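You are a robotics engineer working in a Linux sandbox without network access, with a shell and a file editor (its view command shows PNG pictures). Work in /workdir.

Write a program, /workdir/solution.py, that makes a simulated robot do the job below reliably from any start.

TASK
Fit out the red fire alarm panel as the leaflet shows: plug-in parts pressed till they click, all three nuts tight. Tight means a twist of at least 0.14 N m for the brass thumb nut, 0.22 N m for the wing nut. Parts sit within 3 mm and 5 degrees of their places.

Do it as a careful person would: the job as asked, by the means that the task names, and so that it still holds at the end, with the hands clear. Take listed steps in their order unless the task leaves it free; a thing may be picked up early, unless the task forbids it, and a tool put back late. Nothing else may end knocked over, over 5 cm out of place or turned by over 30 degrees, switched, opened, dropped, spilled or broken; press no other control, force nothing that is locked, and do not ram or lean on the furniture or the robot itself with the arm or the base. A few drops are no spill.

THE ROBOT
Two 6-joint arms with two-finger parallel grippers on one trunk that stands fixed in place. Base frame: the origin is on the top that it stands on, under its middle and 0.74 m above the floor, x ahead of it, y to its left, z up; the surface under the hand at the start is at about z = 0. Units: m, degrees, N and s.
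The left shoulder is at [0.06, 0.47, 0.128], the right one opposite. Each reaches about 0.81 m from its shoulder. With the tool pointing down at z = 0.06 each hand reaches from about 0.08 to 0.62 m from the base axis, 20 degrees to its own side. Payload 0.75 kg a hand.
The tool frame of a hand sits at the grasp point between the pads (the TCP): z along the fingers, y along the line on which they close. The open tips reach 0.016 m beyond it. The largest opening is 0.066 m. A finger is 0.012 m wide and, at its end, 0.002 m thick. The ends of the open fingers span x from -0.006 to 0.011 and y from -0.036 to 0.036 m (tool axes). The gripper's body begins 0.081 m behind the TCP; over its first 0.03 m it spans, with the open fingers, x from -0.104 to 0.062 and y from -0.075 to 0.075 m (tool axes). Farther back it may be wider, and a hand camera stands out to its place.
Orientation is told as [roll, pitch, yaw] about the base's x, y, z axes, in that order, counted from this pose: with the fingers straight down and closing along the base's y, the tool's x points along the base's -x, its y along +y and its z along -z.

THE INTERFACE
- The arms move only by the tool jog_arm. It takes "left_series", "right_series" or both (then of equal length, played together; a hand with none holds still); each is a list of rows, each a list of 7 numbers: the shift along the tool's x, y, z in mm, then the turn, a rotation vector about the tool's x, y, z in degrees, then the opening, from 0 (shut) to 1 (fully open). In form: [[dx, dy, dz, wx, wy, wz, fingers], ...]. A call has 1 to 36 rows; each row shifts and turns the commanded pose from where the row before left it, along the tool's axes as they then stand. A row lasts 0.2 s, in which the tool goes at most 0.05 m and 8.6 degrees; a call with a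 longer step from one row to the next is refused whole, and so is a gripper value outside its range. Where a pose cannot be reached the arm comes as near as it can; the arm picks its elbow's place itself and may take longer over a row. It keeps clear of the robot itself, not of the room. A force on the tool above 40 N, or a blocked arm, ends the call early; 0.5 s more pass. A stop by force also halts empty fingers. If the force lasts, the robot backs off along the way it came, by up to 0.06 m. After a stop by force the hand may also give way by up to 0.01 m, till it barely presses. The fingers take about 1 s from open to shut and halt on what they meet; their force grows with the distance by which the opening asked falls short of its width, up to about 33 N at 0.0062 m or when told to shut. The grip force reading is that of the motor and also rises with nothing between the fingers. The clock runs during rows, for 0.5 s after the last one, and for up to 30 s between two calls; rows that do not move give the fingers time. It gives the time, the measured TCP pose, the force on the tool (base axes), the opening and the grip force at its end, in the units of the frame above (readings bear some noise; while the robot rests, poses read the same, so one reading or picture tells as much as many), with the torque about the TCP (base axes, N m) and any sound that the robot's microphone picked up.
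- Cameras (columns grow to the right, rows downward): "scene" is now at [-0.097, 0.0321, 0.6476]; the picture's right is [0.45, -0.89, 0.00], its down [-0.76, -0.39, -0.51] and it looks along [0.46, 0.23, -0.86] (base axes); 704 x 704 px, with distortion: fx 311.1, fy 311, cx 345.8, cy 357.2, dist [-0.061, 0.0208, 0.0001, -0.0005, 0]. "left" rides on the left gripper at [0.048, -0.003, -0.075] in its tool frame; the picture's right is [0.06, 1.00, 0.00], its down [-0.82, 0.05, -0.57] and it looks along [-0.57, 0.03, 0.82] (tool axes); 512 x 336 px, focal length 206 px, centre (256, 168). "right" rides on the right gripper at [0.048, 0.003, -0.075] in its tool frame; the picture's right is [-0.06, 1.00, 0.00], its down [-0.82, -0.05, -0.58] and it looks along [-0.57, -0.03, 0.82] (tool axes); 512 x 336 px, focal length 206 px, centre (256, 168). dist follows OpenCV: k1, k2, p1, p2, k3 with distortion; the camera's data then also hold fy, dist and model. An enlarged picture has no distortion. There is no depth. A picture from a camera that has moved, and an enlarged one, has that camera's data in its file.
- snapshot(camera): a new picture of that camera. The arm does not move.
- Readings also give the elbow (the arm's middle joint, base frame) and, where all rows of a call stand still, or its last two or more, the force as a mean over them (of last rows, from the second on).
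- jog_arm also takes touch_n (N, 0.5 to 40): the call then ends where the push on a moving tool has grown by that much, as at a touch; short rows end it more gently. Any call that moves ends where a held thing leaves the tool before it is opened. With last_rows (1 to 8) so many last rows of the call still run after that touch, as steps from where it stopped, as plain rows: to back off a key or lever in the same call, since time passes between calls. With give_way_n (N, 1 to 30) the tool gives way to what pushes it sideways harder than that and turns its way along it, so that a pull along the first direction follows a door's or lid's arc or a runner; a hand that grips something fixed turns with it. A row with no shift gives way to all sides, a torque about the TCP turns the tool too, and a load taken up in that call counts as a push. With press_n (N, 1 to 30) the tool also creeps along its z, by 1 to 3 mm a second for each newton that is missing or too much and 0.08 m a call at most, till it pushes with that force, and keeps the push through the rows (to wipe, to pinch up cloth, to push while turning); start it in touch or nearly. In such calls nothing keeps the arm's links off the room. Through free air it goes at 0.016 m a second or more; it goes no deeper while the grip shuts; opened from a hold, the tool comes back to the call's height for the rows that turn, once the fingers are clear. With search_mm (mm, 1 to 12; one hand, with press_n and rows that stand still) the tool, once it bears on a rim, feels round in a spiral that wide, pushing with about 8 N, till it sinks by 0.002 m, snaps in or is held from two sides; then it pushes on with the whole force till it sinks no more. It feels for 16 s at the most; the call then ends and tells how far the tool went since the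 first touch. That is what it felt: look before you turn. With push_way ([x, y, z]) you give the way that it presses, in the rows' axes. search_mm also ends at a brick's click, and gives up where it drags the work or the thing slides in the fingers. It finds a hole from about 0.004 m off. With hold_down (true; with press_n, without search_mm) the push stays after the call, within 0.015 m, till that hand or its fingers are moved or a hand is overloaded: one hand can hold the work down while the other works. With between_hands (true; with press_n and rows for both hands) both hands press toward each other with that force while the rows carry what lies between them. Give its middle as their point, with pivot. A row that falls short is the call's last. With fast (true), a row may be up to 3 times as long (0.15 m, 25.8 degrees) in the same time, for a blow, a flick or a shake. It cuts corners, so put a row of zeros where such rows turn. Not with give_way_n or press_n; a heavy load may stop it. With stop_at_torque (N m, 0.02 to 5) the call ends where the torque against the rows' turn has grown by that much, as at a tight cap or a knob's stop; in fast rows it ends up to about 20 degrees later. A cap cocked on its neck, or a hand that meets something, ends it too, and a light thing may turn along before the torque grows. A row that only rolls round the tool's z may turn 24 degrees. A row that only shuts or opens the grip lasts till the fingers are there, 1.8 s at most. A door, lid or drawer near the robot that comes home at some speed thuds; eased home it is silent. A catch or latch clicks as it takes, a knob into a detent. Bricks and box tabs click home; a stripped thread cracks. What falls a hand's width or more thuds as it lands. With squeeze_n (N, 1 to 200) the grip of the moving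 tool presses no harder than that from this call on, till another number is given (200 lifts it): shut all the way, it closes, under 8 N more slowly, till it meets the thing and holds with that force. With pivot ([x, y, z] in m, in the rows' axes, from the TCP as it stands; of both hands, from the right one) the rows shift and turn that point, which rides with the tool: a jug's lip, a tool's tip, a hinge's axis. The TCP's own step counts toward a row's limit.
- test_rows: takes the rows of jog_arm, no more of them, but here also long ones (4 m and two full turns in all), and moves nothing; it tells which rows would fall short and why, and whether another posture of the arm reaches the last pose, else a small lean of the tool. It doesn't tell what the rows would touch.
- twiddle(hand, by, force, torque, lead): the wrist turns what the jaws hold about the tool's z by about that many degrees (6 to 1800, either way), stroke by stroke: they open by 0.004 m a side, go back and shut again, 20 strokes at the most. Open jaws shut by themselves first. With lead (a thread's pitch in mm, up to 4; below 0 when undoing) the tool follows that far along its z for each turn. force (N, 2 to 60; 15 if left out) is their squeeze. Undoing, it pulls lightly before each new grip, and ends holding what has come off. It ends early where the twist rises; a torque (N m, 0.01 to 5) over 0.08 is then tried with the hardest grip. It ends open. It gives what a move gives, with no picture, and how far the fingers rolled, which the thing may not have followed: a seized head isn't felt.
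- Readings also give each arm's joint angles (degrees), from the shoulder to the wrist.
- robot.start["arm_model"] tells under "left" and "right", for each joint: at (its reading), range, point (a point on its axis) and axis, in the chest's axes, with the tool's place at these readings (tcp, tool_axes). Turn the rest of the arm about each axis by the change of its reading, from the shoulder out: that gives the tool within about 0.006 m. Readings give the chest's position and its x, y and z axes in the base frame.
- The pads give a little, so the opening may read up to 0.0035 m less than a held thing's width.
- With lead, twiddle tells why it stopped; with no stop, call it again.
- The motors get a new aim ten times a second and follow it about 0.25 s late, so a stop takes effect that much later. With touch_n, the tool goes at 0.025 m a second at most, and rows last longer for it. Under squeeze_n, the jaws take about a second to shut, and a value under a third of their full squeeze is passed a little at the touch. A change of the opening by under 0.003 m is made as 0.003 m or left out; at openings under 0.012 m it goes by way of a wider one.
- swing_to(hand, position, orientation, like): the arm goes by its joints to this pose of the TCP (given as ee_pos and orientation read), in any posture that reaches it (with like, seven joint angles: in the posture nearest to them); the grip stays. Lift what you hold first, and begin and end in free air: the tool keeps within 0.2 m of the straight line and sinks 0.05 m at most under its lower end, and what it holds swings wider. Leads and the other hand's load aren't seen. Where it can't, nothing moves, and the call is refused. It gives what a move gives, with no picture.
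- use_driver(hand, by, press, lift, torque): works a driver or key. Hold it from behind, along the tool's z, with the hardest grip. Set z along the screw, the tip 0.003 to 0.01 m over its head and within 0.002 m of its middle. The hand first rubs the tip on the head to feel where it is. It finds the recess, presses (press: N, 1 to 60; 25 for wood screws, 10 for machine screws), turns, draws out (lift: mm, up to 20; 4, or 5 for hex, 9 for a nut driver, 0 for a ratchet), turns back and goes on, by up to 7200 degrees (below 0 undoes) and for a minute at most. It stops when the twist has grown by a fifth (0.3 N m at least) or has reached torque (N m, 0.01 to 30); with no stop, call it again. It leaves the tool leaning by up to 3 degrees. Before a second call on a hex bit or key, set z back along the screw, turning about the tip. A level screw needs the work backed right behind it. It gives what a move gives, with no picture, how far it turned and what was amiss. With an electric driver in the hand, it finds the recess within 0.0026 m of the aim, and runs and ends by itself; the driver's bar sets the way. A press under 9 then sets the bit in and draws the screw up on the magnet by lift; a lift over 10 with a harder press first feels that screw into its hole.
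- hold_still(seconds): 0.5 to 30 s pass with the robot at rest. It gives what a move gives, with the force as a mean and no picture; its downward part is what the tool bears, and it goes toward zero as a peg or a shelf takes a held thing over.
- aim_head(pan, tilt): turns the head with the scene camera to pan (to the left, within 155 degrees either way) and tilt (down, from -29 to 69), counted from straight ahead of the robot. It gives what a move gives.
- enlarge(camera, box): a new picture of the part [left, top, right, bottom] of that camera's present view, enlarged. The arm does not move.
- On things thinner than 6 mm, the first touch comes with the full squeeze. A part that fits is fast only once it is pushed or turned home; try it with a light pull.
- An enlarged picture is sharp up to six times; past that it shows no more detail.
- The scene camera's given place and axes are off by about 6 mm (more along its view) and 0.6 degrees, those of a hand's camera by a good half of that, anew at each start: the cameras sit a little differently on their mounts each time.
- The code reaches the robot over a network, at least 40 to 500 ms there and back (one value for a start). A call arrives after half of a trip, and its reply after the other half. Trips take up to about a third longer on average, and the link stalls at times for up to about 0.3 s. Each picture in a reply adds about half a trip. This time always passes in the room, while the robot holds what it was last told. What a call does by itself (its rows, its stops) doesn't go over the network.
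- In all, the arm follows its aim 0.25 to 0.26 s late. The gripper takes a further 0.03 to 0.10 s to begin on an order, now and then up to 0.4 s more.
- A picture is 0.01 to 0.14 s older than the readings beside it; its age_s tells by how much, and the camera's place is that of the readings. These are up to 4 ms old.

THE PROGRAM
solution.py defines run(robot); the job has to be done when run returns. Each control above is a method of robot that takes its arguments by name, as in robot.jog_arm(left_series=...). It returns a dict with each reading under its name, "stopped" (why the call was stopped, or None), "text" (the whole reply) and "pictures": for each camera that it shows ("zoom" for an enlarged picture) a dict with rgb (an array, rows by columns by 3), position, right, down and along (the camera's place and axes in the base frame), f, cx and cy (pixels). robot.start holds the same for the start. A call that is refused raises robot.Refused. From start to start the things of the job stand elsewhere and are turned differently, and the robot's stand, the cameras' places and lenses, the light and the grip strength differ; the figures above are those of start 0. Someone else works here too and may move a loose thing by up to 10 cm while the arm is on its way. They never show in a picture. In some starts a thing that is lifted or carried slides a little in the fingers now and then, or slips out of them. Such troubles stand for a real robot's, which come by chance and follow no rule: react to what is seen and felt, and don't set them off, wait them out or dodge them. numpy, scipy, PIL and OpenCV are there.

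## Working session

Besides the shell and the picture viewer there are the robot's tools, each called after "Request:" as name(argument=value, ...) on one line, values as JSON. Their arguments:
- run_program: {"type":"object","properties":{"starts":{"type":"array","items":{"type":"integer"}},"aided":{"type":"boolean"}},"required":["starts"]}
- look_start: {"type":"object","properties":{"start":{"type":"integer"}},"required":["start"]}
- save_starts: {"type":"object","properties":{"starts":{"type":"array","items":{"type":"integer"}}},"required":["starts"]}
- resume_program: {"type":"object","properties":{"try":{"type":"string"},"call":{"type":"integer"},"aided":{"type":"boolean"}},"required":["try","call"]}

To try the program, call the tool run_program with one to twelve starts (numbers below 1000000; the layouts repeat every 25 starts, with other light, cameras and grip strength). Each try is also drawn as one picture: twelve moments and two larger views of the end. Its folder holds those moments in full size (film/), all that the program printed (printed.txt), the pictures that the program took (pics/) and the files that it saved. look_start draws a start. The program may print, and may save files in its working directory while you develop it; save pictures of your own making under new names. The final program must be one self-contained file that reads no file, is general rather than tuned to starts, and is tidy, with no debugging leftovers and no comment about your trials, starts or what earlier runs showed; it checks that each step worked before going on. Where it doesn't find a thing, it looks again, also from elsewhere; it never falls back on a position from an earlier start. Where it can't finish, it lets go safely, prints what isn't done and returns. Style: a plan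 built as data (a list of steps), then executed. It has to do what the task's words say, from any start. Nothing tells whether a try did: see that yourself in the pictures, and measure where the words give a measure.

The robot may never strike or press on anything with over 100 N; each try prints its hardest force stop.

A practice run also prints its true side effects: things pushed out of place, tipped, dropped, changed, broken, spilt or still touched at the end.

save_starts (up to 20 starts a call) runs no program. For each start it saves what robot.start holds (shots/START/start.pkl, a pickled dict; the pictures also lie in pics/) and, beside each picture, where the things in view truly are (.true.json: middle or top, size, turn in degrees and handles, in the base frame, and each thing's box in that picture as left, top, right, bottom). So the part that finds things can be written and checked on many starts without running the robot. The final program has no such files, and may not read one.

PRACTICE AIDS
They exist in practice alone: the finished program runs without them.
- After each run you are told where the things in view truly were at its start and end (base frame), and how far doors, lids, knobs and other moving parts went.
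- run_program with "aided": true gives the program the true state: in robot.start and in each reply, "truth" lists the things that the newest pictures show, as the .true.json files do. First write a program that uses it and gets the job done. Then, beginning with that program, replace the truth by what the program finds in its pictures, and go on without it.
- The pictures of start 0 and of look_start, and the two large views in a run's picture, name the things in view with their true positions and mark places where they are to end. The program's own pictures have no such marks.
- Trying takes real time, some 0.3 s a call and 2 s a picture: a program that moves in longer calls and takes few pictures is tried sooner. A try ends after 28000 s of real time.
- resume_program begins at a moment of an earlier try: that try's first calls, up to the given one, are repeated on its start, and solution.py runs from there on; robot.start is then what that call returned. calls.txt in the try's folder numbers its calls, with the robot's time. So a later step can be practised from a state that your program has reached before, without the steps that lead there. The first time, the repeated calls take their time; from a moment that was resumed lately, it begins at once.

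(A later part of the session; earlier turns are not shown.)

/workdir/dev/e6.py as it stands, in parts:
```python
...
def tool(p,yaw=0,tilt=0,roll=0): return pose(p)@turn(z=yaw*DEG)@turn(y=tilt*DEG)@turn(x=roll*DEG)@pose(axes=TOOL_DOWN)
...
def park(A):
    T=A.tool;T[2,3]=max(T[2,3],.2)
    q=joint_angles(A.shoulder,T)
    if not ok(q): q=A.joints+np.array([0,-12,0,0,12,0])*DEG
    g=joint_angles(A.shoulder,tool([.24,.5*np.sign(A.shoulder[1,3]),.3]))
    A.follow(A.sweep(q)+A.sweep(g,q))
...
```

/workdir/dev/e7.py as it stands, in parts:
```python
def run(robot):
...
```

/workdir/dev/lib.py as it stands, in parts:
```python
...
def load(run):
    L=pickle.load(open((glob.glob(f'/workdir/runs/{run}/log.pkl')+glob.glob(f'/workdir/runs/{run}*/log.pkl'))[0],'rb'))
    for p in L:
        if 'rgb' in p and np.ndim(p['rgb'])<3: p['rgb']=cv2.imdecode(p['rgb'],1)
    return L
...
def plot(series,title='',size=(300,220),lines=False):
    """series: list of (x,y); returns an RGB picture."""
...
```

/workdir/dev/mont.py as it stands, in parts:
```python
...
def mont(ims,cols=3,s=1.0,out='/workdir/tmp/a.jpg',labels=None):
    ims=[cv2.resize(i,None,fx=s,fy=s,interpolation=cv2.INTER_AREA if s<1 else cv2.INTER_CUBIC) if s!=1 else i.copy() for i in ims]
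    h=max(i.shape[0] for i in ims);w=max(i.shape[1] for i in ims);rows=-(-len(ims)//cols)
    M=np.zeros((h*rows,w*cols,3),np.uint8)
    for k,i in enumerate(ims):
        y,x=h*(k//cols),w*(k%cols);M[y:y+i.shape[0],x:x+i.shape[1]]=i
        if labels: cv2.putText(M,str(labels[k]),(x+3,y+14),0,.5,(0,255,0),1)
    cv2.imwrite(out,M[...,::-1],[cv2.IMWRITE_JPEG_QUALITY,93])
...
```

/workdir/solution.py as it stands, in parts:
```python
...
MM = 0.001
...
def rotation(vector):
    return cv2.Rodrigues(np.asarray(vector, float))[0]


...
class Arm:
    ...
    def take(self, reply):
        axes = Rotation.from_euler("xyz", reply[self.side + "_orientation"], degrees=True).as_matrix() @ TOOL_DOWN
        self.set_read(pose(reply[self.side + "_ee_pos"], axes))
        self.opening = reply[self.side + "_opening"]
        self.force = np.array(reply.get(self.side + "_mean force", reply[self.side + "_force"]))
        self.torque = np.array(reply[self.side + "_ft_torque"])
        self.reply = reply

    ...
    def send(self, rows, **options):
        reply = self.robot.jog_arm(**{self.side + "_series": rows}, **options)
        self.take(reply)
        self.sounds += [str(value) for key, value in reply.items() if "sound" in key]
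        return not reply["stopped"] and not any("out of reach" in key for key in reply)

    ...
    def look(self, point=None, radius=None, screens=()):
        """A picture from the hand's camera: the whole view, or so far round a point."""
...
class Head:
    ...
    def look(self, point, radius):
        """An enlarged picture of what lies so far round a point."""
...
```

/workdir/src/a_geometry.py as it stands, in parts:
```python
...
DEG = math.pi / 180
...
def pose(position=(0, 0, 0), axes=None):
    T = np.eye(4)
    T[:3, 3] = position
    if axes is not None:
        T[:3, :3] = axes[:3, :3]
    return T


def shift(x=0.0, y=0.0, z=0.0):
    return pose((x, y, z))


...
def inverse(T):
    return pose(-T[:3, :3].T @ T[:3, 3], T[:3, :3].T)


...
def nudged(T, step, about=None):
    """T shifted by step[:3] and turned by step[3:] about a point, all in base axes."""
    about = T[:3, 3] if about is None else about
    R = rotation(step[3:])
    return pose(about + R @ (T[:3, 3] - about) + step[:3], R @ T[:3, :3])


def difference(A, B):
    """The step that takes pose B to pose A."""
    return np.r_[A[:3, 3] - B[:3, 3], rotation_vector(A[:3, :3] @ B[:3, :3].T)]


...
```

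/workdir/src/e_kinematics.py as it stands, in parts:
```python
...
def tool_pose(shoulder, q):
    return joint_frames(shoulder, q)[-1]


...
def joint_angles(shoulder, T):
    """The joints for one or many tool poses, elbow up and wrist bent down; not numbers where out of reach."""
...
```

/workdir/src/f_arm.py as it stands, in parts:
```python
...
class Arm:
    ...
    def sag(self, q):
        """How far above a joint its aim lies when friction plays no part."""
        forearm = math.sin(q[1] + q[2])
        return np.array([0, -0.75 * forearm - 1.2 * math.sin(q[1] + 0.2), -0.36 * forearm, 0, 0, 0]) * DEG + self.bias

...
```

View /workdir/tmp/a.jpg

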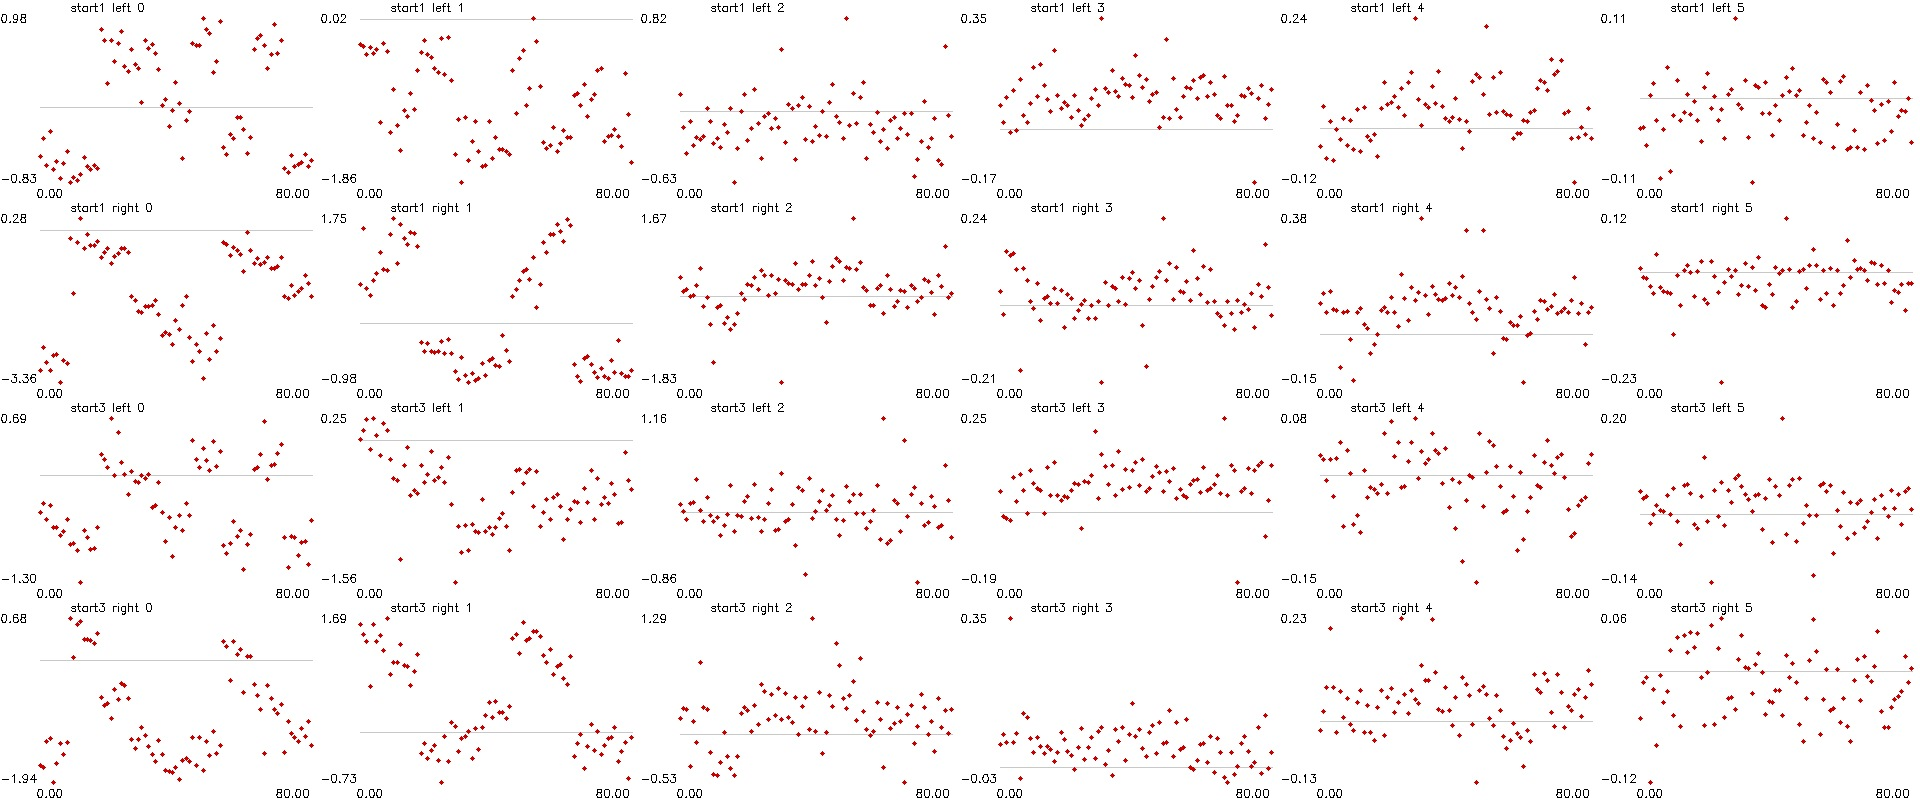

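```bash
cd /workdir; cat > tmp/t11.py <<'E'
exec(open('/workdir/dev/lib.py').read())
U=np.r_[[1000]*3,[1/DEG]*3]
ims=[]
for run in('011_start1','011_start3'):
    L=pickle.load(open(f'/workdir/runs/{run}/log.pkl','rb'))
    for side in('left','right'):
        S=pose((.06,.47 if side=='left' else -.47,.128))
        E=[e for e in L if e['side']==side]
        sg=np.array([-1,1,1,-1,1,-1]) if side=='left' else 1
        ja=[np.array(e['ja'])[[0,1,3,4,5,6]]*sg*DEG for e in E];t=np.array([e['clock'] for e in E])
        A=np.array([difference(tool_pose(S,e['q']),tool_pose(S,j))*U for e,j in zip(E,ja)])
        B=np.array([difference(tool_pose(S,e['q1']),tool_pose(S,j))*U for e,j in zip(E,ja)])
        C=np.array([difference(tool_pose(S,e['q1']),tool_pose(S,e['q']))*U for e,j in zip(E,ja)])
        print(run,side,A.mean(0),A.std(0),B.mean(0),B.std(0))
        for j in range(3): ims.append(plot([(t,A[:,j]),(t,B[:,j])],f'{run[4:]} {side} {j} red reply green pic',(320,200)))
        for j in range(3): ims.append(plot([(t,C[:,j])],f'pic-reply base {j}',(320,200)))
mont(ims,6)
E
python3 tmp/t11.py
```

```text
011_start1 left [-0.098 -0.007  0.014  0.007  0.003  0.054] [0.247 0.213 0.252 0.055 0.054 0.048] [ 0.117  0.846  0.124  0.079 -0.019  0.076] [0.759 0.525 0.295 0.074 0.11  0.043]
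011_start1 right [-0.045 -0.232  0.068 -0.01  -0.012 -0.055] [0.223 0.218 0.278 0.061 0.059 0.049] [-1.108 -1.035  0.097  0.061 -0.02  -0.04 ] [1.012 1.114 0.539 0.078 0.085 0.062]
011_start3 left [-0.06   0.151 -0.078 -0.001  0.012  0.053] [0.22  0.211 0.251 0.064 0.063 0.051] [-0.182  0.805 -0.121  0.04   0.019  0.041] [0.544 0.482 0.343 0.087 0.083 0.057]
011_start3 right [-0.008 -0.027 -0.064 -0.021 -0.005 -0.051] [0.214 0.201 0.28  0.06  0.064 0.048] [-0.424 -0.93  -0.174  0.021  0.015 -0.042] [0.737 0.82  0.439 0.069 0.068 0.047]
```

View /workdir/tmp/a.jpg

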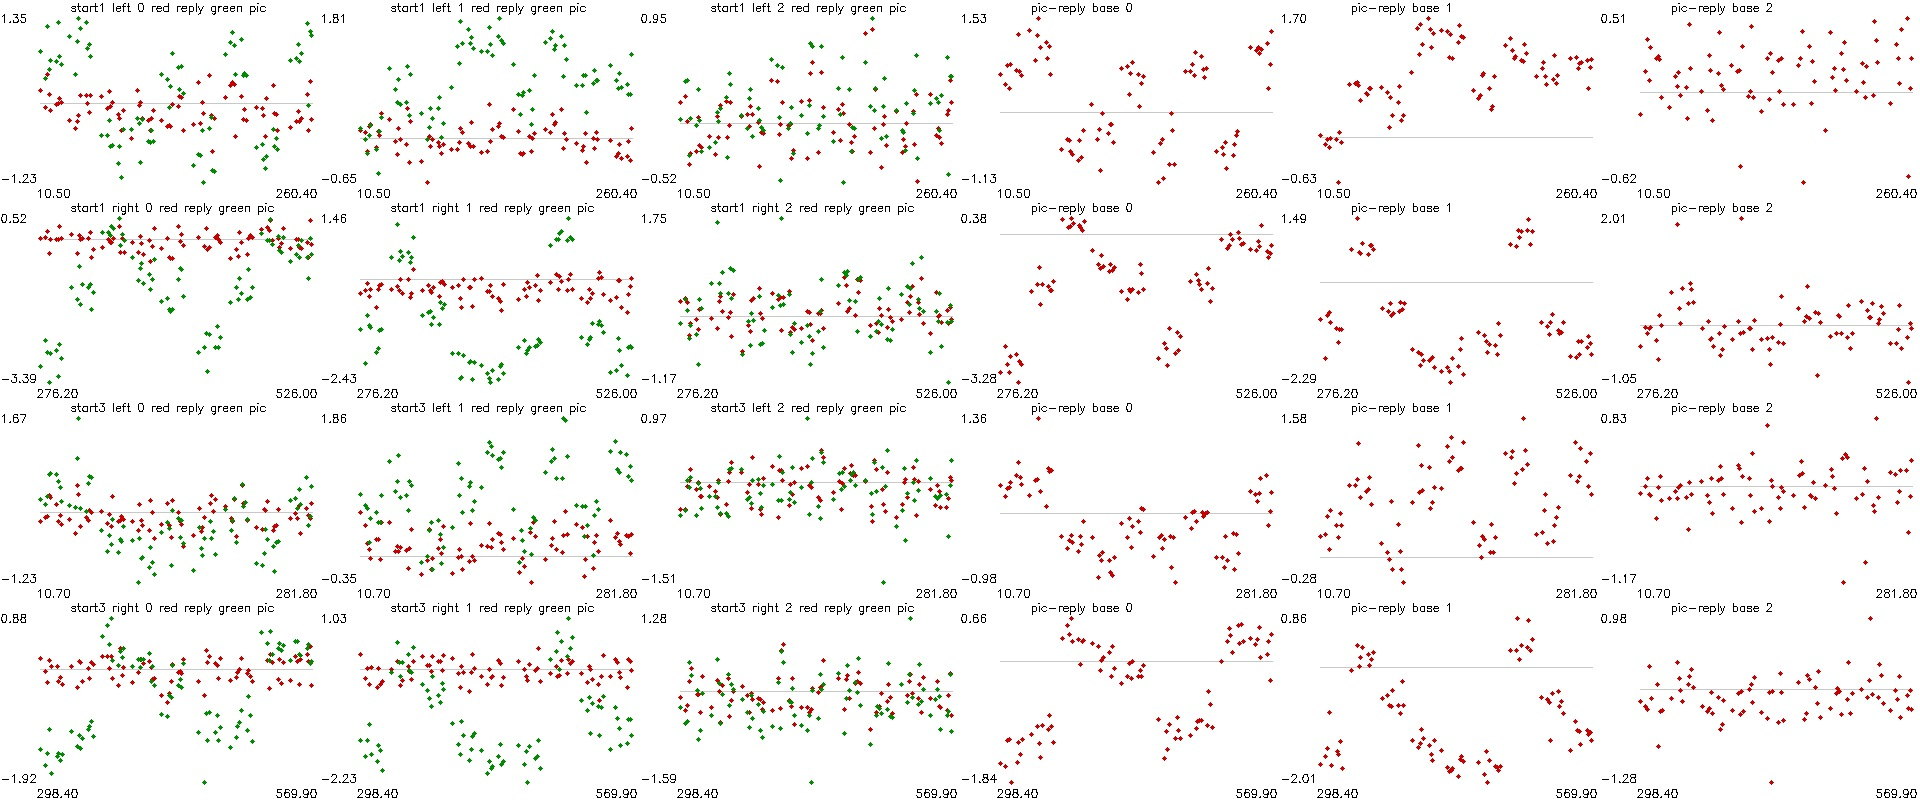

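```bash
cd /workdir; cat > tmp/t12.py <<'E'
exec(open('/workdir/dev/lib.py').read())
U=np.r_[[1000]*3,[1/DEG]*3]
ims=[]
for run in('011_start1','011_start3'):
    L=pickle.load(open(f'/workdir/runs/{run}/log.pkl','rb'))
    for side in('left','right'):
        S=pose((.06,.47 if side=='left' else -.47,.128))
        E=[e for e in L if e['side']==side and e['rest']>0]
        M=shift(.048,0,-.075)
        A=[];b=[]
        for e in E:
            T=tool_pose(S,e['q'])@M;A.append(np.c_[np.eye(6),np.kron(np.eye(2),T[:3,:3])]);b.append(difference(tool_pose(S,e['q1'])@M,T))
        A=np.array(A);b=np.array(b);x=np.linalg.lstsq(A.reshape(-1,12),b.ravel(),rcond=None)[0];r=(b-A@x)*U
        print(run,side,'base',x[:6]*U,'tool',x[6:]*U,'res',r.std(0))
        for j in range(6): ims.append(plot([(np.array([e['clock'] for e in E]),r[:,j])],f'res {j}',(320,200)))
mont(ims,6)
E
python3 tmp/t12.py; python3 -c "
import pickle
for k in (1,3):
  s=pickle.load(open(f'/workdir/shots/{k}/start.pkl','rb'))
  for h in ('left','right'):
    print(s[h+'_ee_pos'],s[h+'_orientation'],{a:b for a,b in s['pictures'][h].items() if a!='rgb'})
"
```

```text
011_start1 left base [ 0.173  0.606  0.344  0.054 -0.022  0.162] tool [-0.076 -0.732  0.156  0.087  0.04   0.151] res [0.197 0.143 0.179 0.038 0.05  0.035]
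011_start1 right base [-1.369 -0.472 -0.29   0.052 -0.029  0.014] tool [-1.499  0.591 -0.203  0.045  0.065 -0.002] res [0.165 0.182 0.253 0.041 0.047 0.039]
011_start3 left base [-0.053  0.513  0.223  0.026  0.002  0.132] tool [-0.35  -0.36   0.187  0.06  -0.006  0.154] res [0.176 0.163 0.255 0.044 0.049 0.038]
011_start3 right base [-0.728 -0.75  -0.583  0.037 -0.002  0.018] tool [-0.84   0.844 -0.381  0.057  0.02   0.001] res [0.179 0.15  0.191 0.034 0.038 0.03 ]
[0.3394, 0.1, 0.2334] [0.5, 0.5, 0.0] {'position': array([0.292 , 0.0972, 0.3086]), 'right': array([-0.0601,  0.9982,  0.0109]), 'down': array([0.8213, 0.0432, 0.5689]), 'along': array([ 0.5674,  0.0431, -0.8224]), 'f': 205.7, 'cx': 256.0, 'cy': 168.0, 'age_s': 0.032}
[0.2942, -0.1976, 0.3028] [-0.3, 0.4, 0.2] {'position': array([ 0.2452, -0.1951,  0.3773]), 'right': array([ 0.0558,  0.9985, -0.0046]), 'down': array([ 0.8202, -0.0432,  0.5705]), 'along': array([ 0.5694, -0.0356, -0.8213]), 'f': 205.7, 'cx': 256.0, 'cy': 168.0, 'age_s': 0.036}
[0.32, 0.1527, 0.2545] [0.5, 0.4, -0.1] {'position': array([0.2722, 0.1496, 0.3297]), 'right': array([-0.0588,  0.9982,  0.0103]), 'down': array([0.8208, 0.0425, 0.5696]), 'along': array([ 0.5682,  0.042 , -0.8218]), 'f': 205.7, 'cx': 256.0, 'cy': 168.0, 'age_s': 0.04}
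[0.3152, -0.1617, 0.2742] [-0.6, 0.5, 0.1] {'position': array([ 0.2671, -0.159 ,  0.349 ]), 'right': array([ 0.0578,  0.9982, -0.01  ]), 'down': array([ 0.8216, -0.0419,  0.5686]), 'along': array([ 0.5672, -0.041 , -0.8226]), 'f': 205.7, 'cx': 256.0, 'cy': 168.0, 'age_s': 0.025}
```

View /workdir/tmp/a.jpg

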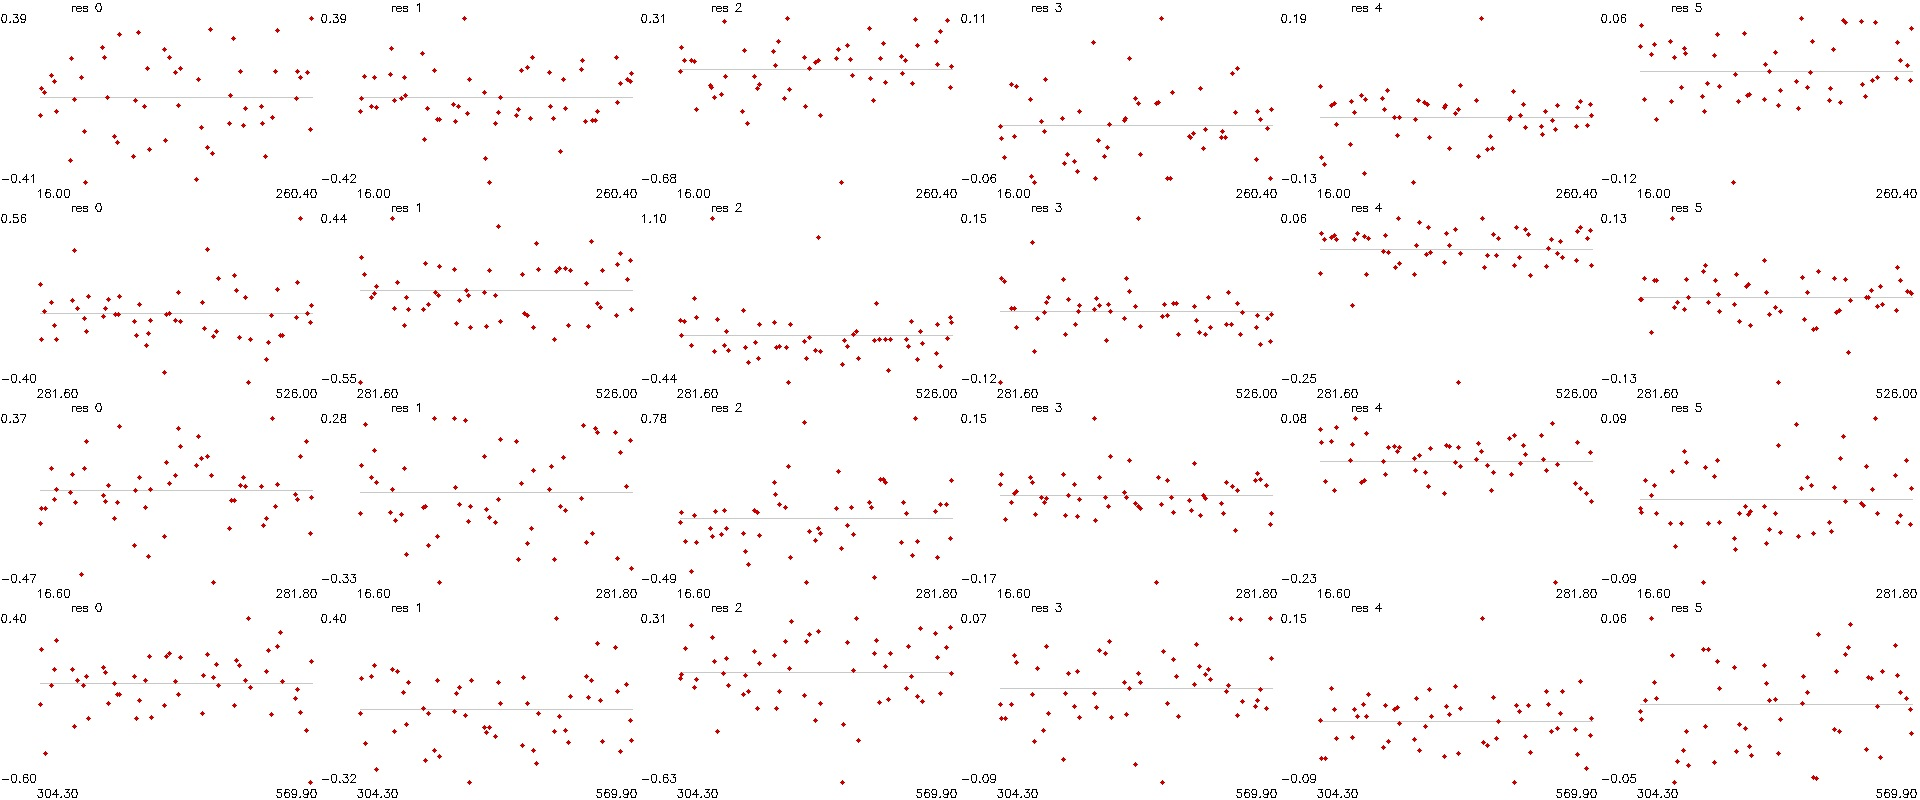

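```bash
cd /workdir; cat > tmp/t10.py <<'E'
exec(open('/workdir/dev/lib.py').read())
U=np.r_[[1000]*3,[1/DEG]*3]
ims=[];ims2=[]
for run in('011_start1','011_start3'):
    L=pickle.load(open(f'/workdir/runs/{run}/log.pkl','rb'))
    for side in('left','right'):
        S=pose((.06,.47 if side=='left' else -.47,.128))
        E=[e for e in L if e['side']==side]
        M=shift(.048,0,-.075);A=[];b=[]
        for e in E:
            T=tool_pose(S,e['q'])@M;A.append(np.c_[np.eye(6),np.kron(np.eye(2),T[:3,:3])]);b.append(difference(tool_pose(S,e['q1'])@M,T))
        A=np.array(A);b=np.array(b);x=np.linalg.lstsq(A.reshape(-1,12),b.ravel(),rcond=None)[0]
        def fix(q):
            T=tool_pose(S,q)@M;return joint_angles(S,nudged(T,-np.c_[np.eye(6),np.kron(np.eye(2),T[:3,:3])]@x)@inverse(M))
        for e in E:
            e['p']=fix(e['q1']);e['p0']=fix(e['q0'])
            if 'q3' in e: e['p3']=fix(e['q3'])
        pickle.dump(E,open(f'/workdir/tmp/lag_{run}_{side}.pkl','wb'))
        for j in range(6):
            Z=[];Z2=[]
            x_=np.array([(e['p']-e['p0'])[j]/DEG for e in E]);y=np.array([(e['aim']-e['p']-Arm.sag(type('x',(),dict(bias=0)),e['p']))[j]/DEG for e in E]);t=np.arange(len(E));i=np.array([e['i'] for e in E])
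            for m in((x_>.05)&(i>0),(x_<-.05)&(i>0),(abs(x_)<=.05)&(i>0),i==0):
                if m.any(): Z.append((t[m],y[m]));Z2.append((np.clip(x_[m],-1,1),y[m]))
            ims.append(plot(Z,f'{run[4:]} {side} j{j}',(320,200)));ims2.append(plot(Z2,f'{run[4:]} {side} j{j}',(320,200)))
mont(ims,6);mont(ims2,6,out='/workdir/tmp/b.jpg')
E
python3 tmp/t10.py
```

```text
(no output)
```

View /workdir/tmp/a.jpg

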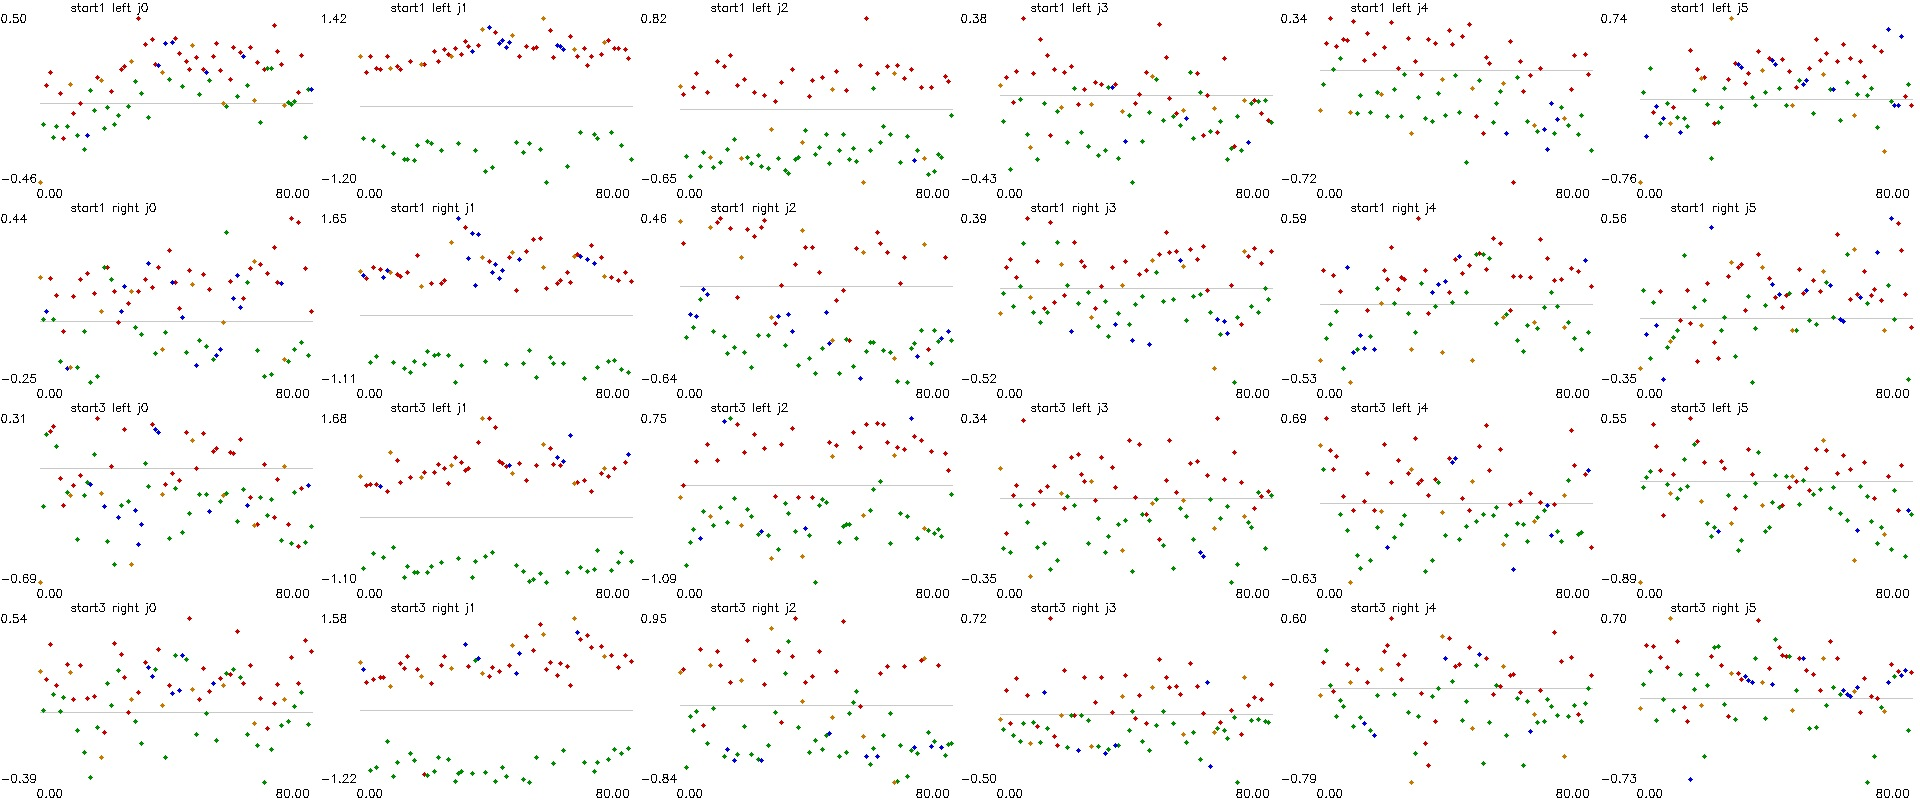

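```bash
cd /workdir; cat > tmp/t13.py <<'E'
exec(open('/workdir/dev/lib.py').read())
sag=lambda q:Arm.sag(type('x',(),dict(bias=0)),q)
ims=[]
for run in('011_start1','011_start3'):
    for side in('left','right'):
        E=pickle.load(open(f'/workdir/tmp/lag_{run}_{side}.pkl','rb'))
        for j in range(6):
            F=[e for e in E if 'p3' in e]
            ims.append(plot([(np.array([(e['aim']-e['p']-sag(e['p']))[j]/DEG for e in F]),np.array([(e['p3']-e['p'])[j]/DEG for e in F]))],f'creep vs slack j{j}',(320,200)))
        out=[]
        for j in range(6):
            X=[];Y=[]
            for n,e in enumerate(E):
                if e['i']==0: continue
                s=(e['aim']-e['a0'])/DEG;g=(e['goal']-e['q0'])[j]/DEG
                oh=np.zeros(9);oh[n//9]=1
                X.append(np.r_[np.sign(g),s,oh]);Y.append((e['aim']-e['p']-sag(e['p']))[j]/DEG)
            X=np.array(X);Y=np.array(Y);x=np.linalg.lstsq(X,Y,rcond=None)[0]
            print(run,side,j,x[:7],'bias',x[7:],'res',(Y-X@x).std().round(3))
mont(ims,6)
E
python3 tmp/t13.py
```

```text
011_start1 left 0 [ 0.035  0.144 -0.    -0.006 -0.    -0.017  0.004] bias [-0.048 -0.057  0.029  0.208  0.244  0.205  0.182  0.207  0.061] res 0.078
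011_start1 left 1 [ 0.701  0.027  0.045 -0.018 -0.005  0.022  0.063] bias [ 0.032 -0.059  0.1    0.195  0.212  0.138  0.126  0.155  0.179] res 0.148
011_start1 left 2 [ 0.313 -0.048 -0.01   0.026 -0.021 -0.05  -0.043] bias [-0.135 -0.018 -0.151 -0.142 -0.04  -0.039  0.166 -0.035 -0.084] res 0.102
011_start1 left 3 [ 0.033  0.017  0.007 -0.003  0.094  0.038 -0.027] bias [-0.017  0.007 -0.045 -0.074 -0.117  0.027 -0.053 -0.156 -0.07 ] res 0.114
011_start1 left 4 [ 0.103  0.006  0.011 -0.008  0.014  0.112  0.035] bias [ 0.102 -0.011 -0.014 -0.068 -0.035 -0.114 -0.185 -0.231 -0.187] res 0.108
011_start1 left 5 [ 0.046 -0.032 -0.003  0.005  0.017 -0.029  0.166] bias [-0.064 -0.025 -0.067  0.214  0.209  0.185  0.223  0.162  0.139] res 0.148
011_start1 right 0 [ 0.049  0.124  0.003 -0.008 -0.027  0.004 -0.009] bias [ 0.023 -0.015  0.081  0.088  0.058 -0.027  0.202  0.052  0.069] res 0.085
011_start1 right 1 [ 0.492  0.086  0.124 -0.01   0.029  0.099  0.047] bias [ 0.105 -0.034 -0.069  0.426  0.16   0.198  0.062  0.382 -0.116] res 0.249
011_start1 right 2 [ 0.213  0.005  0.002  0.08   0.033 -0.034 -0.018] bias [ 0.062 -0.037  0.002 -0.052 -0.111 -0.18  -0.08  -0.221 -0.129] res 0.13
011_start1 right 3 [ 0.067 -0.021  0.004  0.012  0.071 -0.014  0.006] bias [ 0.106 -0.003  0.027 -0.092 -0.052  0.111  0.029 -0.186  0.059] res 0.097
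011_start1 right 4 [ 0.058  0.026  0.002  0.037 -0.014  0.107  0.034] bias [-0.012 -0.153  0.12   0.061  0.147  0.264 -0.037  0.112 -0.003] res 0.109
011_start1 right 5 [ 0.032 -0.034  0.001 -0.005 -0.02   0.018  0.128] bias [-0.037  0.049  0.076  0.049  0.122  0.089  0.168  0.164  0.149] res 0.145
011_start3 left 0 [ 0.135  0.017  0.004 -0.015  0.04   0.006 -0.001] bias [ 0.056 -0.028 -0.144 -0.014 -0.145 -0.038 -0.079 -0.187 -0.198] res 0.136
011_start3 left 1 [ 0.614  0.022  0.114 -0.057 -0.025 -0.006  0.077] bias [ 0.05  -0.075  0.008  0.148  0.388 -0.126  0.217 -0.106  0.083] res 0.211
011_start3 left 2 [ 0.249 -0.025 -0.006  0.156 -0.023  0.    -0.051] bias [-0.216  0.126 -0.12  -0.141 -0.195 -0.083  0.199  0.106 -0.108] res 0.208
011_start3 left 3 [ 0.158 -0.04  -0.019 -0.001 -0.054 -0.01   0.004] bias [-0.041 -0.1   -0.008 -0.03  -0.019 -0.054  0.002 -0.008 -0.018] res 0.099
011_start3 left 4 [0.195 0.004 0.016 0.027 0.022 0.034 0.014] bias [ 0.177 -0.181  0.043 -0.013 -0.015  0.182 -0.119 -0.024  0.095] res 0.151
011_start3 left 5 [ 0.07  -0.023  0.002 -0.03   0.019 -0.062  0.128] bias [ 0.096  0.144 -0.146 -0.086 -0.176 -0.025 -0.029 -0.207 -0.207] res 0.181
011_start3 right 0 [ 0.087  0.047  0.019  0.    -0.031 -0.002 -0.026] bias [ 0.16  -0.033  0.116  0.133  0.155  0.046  0.202 -0.08   0.157] res 0.116
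011_start3 right 1 [ 0.779 -0.004  0.062 -0.07   0.087  0.027 -0.062] bias [-0.157 -0.074 -0.143 -0.295 -0.212  0.077 -0.091  0.198  0.062] res 0.25
011_start3 right 2 [ 0.311 -0.02  -0.001  0.085 -0.032  0.005 -0.019] bias [ 0.07  -0.031 -0.033  0.402 -0.022  0.191 -0.071 -0.262 -0.075] res 0.205
011_start3 right 3 [-0.006  0.019 -0.017  0.015  0.249  0.019  0.009] bias [-0.019  0.005 -0.005 -0.112 -0.017  0.138 -0.029 -0.156  0.041] res 0.126
011_start3 right 4 [ 0.136  0.003  0.008  0.009  0.07   0.019 -0.009] bias [ 0.03  -0.119  0.13  -0.323  0.104 -0.062 -0.144 -0.052 -0.048] res 0.175
011_start3 right 5 [ 0.104 -0.024  0.019  0.016 -0.01   0.012  0.07 ] bias [ 0.213  0.045  0.124  0.212  0.204  0.062  0.187 -0.119  0.1  ] res 0.19
```

View /workdir/tmp/a.jpg

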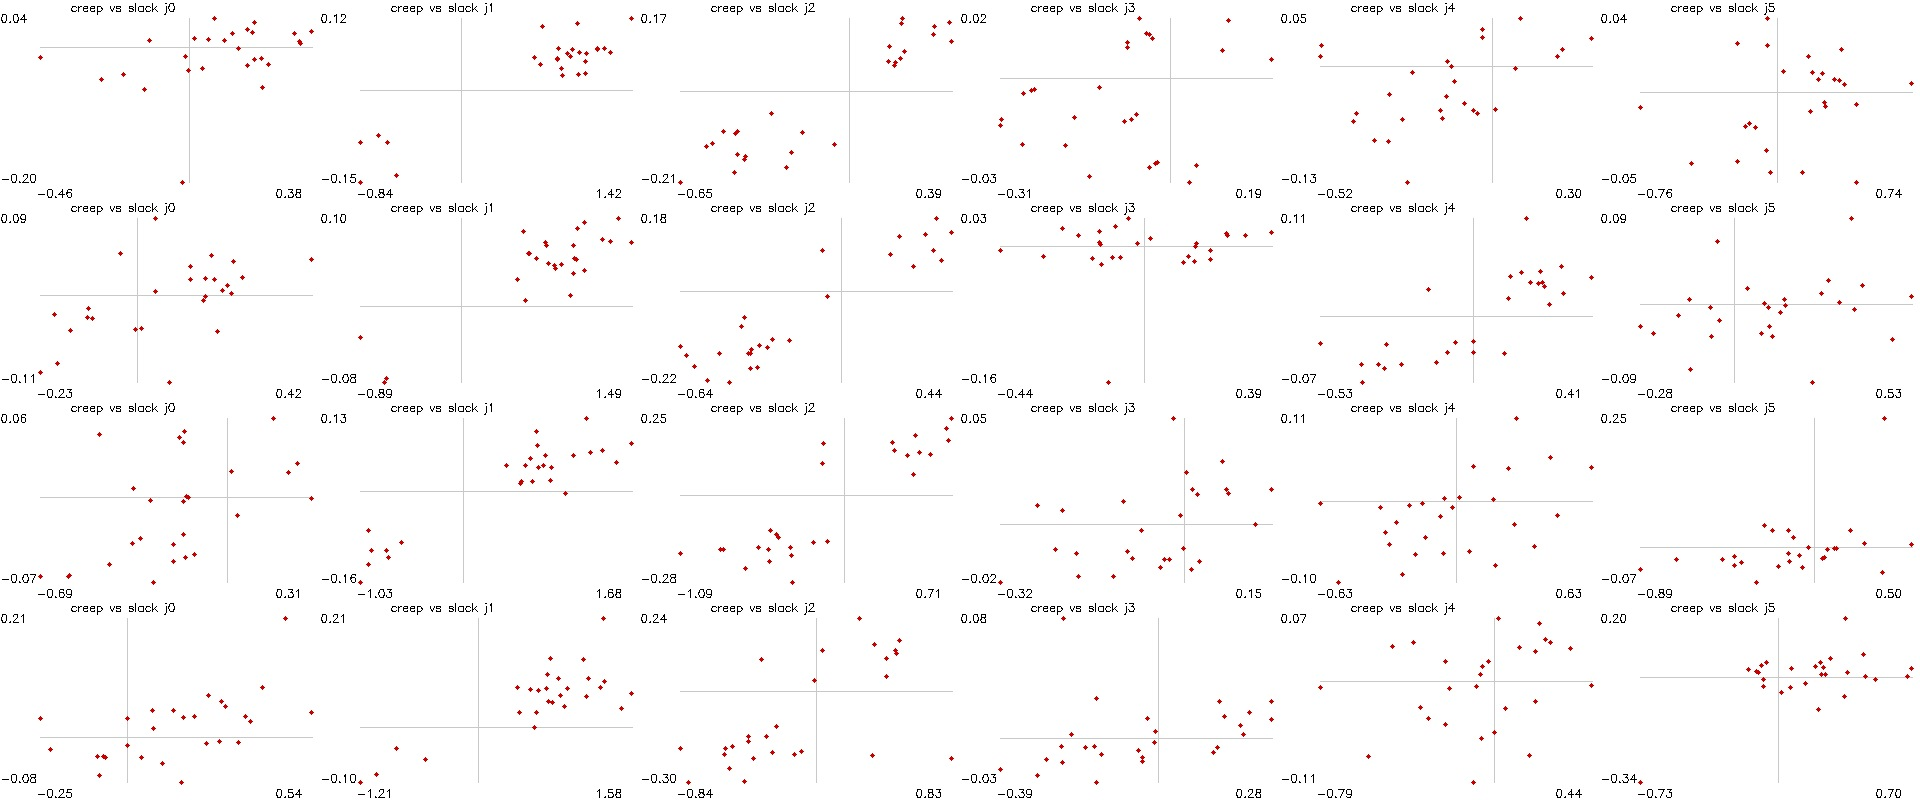

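```bash
cd /workdir; cat > dev/e8.py <<'E'
def raw(A,qs,rest=0,**o):
    rows=[];aim=A.aim
    for q in qs:
        goal=tool_pose(A.given_shoulder,q);local=difference(goal,aim).reshape(2,3)@aim[:3,:3]
        rows.append([*map(float,local[0]/MM),*map(float,local[1]/DEG),1.0]);aim=aim@pose(local[0],rotation(local[1]))
    A.send(rows+[[0.]*6+[1.]]*rest,**o);A.aim=aim
def run(robot):
    out=[]
    arms=[Arm(robot,'left'),Arm(robot,'right')]
    for A in arms: park(A)
    A=arms[0];A.learn=lambda *a:None
    A.take(robot.swing_to(hand=A.side,position=[.33,.2,.16],orientation=[0,0,0]));A.aim=tool([.33,.2,.16])
    a=joint_angles(A.given_shoulder,A.aim)
    def rec(tag):
        e=dict(tag=tag,aim=joint_angles(A.given_shoulder,A.aim),q=A.reading,force=A.force,torque=A.torque,clock=A.reply['clock']);A.look();e['p']=A.reading;out.append(e)
    for i in range(8): raw(A,[a]);rec('zero')
    for tag,d in(('waist',[.06,0,0,0,0,0]),('shoulder',[0,.15,0,0,0,0]),('elbow',[0,0,.1,0,0,0]),('wrist',[0,0,0,.08,.08,.08])):
        for s in [1]*16+[-1]*24+[1]*8:
            a=a+s*np.array(d)*DEG;raw(A,[a]);rec(tag)
    for i in range(24):
        a=a+np.array([.6,2.2,1.4,.8,.8,.8])*DEG*(-1)**i;raw(A,[a]);rec('flip')
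    for i in range(24):
        d=np.array([.6,2.2,1.4,.8,.8,.8])*DEG*(-1)**i;raw(A,[a+d*k/4 for k in(1,2,3,4)]);a=a+d;rec('slowflip')
    pickle.dump(out,open('log.pkl','wb'))
E
(cat src/*.py; sed '/^def run/,$d' dev/e6.py; cat dev/e8.py) > solution.py
```

```text
(no output)
```

Request:
run_program(starts=[1,3])

```text
start 1: the program ran to its end; ended at 332 s after 499 calls; force stops 0; side effects: none; picture: runs/012_start1/film.png
truly, at the start (base frame, m): red panel case middle [0.35, 0.03, 0.042], turned -90.0 degrees; main circuit board middle [0.175, 0.295, 0.024], turned -7.0 degrees; standby battery middle [0.421, 0.315, 0.031], turned 150.0 degrees; standby battery middle [0.437, 0.43, 0.031], turned 62.0 degrees; power supply middle [0.614, 0.333, 0.023], turned 4.0 degrees; yellow battery strap middle [0.204, -0.071, 0.006], turned -94.0 degrees; orange terminal plug middle [0.488, -0.323, 0.01], turned 1.0 degrees; blue terminal plug middle [0.122, 0.052, 0.007], turned 51.0 degrees; yellow terminal plug middle [0.13, -0.12, 0.007], turned -16.0 degrees; white terminal plug middle [0.465, -0.267, 0.013], turned -43.0 degrees; blue zone card middle [0.42, -0.187, 0.026], turned -90.0 degrees; blue zone card middle [0.42, -0.239, 0.026], turned -90.0 degrees; grey relay middle [0.148, -0.049, 0.008], turned 99.0 degrees; grey relay middle [0.184, -0.395, 0.008], turned -97.0 degrees; red fuse carrier middle [0.532, -0.233, 0.005], turned -18.0 degrees; red fuse carrier middle [0.467, -0.214, 0.011], turned -117.0 degrees
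truly, at the end (base frame, m): red panel case middle [0.35, 0.03, 0.042], turned -90.0 degrees; main circuit board middle [0.175, 0.295, 0.024], turned -7.0 degrees; standby battery middle [0.421, 0.315, 0.031], turned 150.0 degrees; standby battery middle [0.437, 0.43, 0.031], turned 62.0 degrees; power supply middle [0.614, 0.333, 0.023], turned 4.0 degrees; yellow battery strap middle [0.204, -0.071, 0.006], turned -94.0 degrees; orange terminal plug middle [0.488, -0.323, 0.01], turned 1.0 degrees; blue terminal plug middle [0.122, 0.052, 0.007], turned 51.0 degrees; yellow terminal plug middle [0.13, -0.12, 0.007], turned -16.0 degrees; white terminal plug middle [0.465, -0.267, 0.013], turned -43.0 degrees; blue zone card middle [0.42, -0.187, 0.026], turned -90.0 degrees; blue zone card middle [0.42, -0.239, 0.026], turned -90.0 degrees; grey relay middle [0.148, -0.049, 0.008], turned 99.0 degrees; grey relay middle [0.184, -0.395, 0.008], turned -97.0 degrees; red fuse carrier middle [0.532, -0.233, 0.005], turned -18.0 degrees; red fuse carrier middle [0.467, -0.214, 0.011], turned -117.0 degrees

start 3: the program ran to its end; ended at 384 s after 499 calls; force stops 0; side effects: none; picture: runs/012_start3/film.png
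truly, at the start (base frame, m): red panel case middle [0.35, 0.13, 0.042], turned -90.0 degrees; main circuit board middle [0.296, 0.536, 0.028], turned 74.0 degrees; standby battery middle [0.577, 0.454, 0.031], turned -15.0 degrees; standby battery middle [0.443, 0.61, 0.031], turned 15.0 degrees; power supply middle [0.114, 0.315, 0.023], turned -152.0 degrees; yellow battery strap middle [0.505, 0.13, 0.006], turned -90.0 degrees; orange terminal plug middle [0.49, -0.26, 0.008], turned 79.0 degrees; blue terminal plug middle [0.148, -0.118, 0.007], turned 155.0 degrees; yellow terminal plug middle [0.195, -0.34, 0.007], turned 170.0 degrees; white terminal plug middle [0.354, -0.174, 0.013], turned -177.0 degrees; blue zone card middle [0.42, -0.087, 0.026], turned -90.0 degrees; blue zone card middle [0.42, -0.139, 0.026], turned -90.0 degrees; grey relay middle [0.346, -0.143, 0.014], turned 168.0 degrees; grey relay middle [0.155, -0.001, 0.008], turned -3.0 degrees; red fuse carrier middle [0.218, -0.062, 0.011], turned -155.0 degrees; red fuse carrier middle [0.305, -0.139, 0.011], turned 91.0 degrees
truly, at the end (base frame, m): red panel case middle [0.35, 0.13, 0.042], turned -90.0 degrees; main circuit board middle [0.296, 0.536, 0.028], turned 74.0 degrees; standby battery middle [0.577, 0.454, 0.031], turned -15.0 degrees; standby battery middle [0.443, 0.61, 0.031], turned 15.0 degrees; power supply middle [0.114, 0.315, 0.023], turned -152.0 degrees; yellow battery strap middle [0.505, 0.13, 0.006], turned -90.0 degrees; orange terminal plug middle [0.49, -0.26, 0.008], turned 79.0 degrees; blue terminal plug middle [0.148, -0.118, 0.007], turned 155.0 degrees; yellow terminal plug middle [0.195, -0.34, 0.007], turned 170.0 degrees; white terminal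 plug middle [0.354, -0.174, 0.013], turned -177.0 degrees; blue zone card middle [0.42, -0.087, 0.026], turned -90.0 degrees; blue zone card middle [0.42, -0.139, 0.026], turned -90.0 degrees; grey relay middle [0.346, -0.143, 0.014], turned 168.0 degrees; grey relay middle [0.155, -0.001, 0.008], turned -3.0 degrees; red fuse carrier middle [0.218, -0.062, 0.011], turned -155.0 degrees; red fuse carrier middle [0.305, -0.139, 0.011], turned 91.0 degrees
```

```bash
cd /workdir; cat > tmp/t14.py <<'E'
exec(open('/workdir/dev/lib.py').read())
ims=[]
for run in('012_start1','012_start3'):
    L=pickle.load(open(f'/workdir/runs/{run}/log.pkl','rb'))
    a=np.array([e['aim'] for e in L])/DEG;p=np.array([e['p'] for e in L])/DEG;t=np.arange(len(L))
    for j in range(6): ims.append(plot([(t,a[:,j]-a[0,j]),(t,p[:,j]-a[0,j])],f'{run} j{j}',(640,260),True))
mont(ims,3)
E
python3 tmp/t14.py
```

```text
(no output)
```

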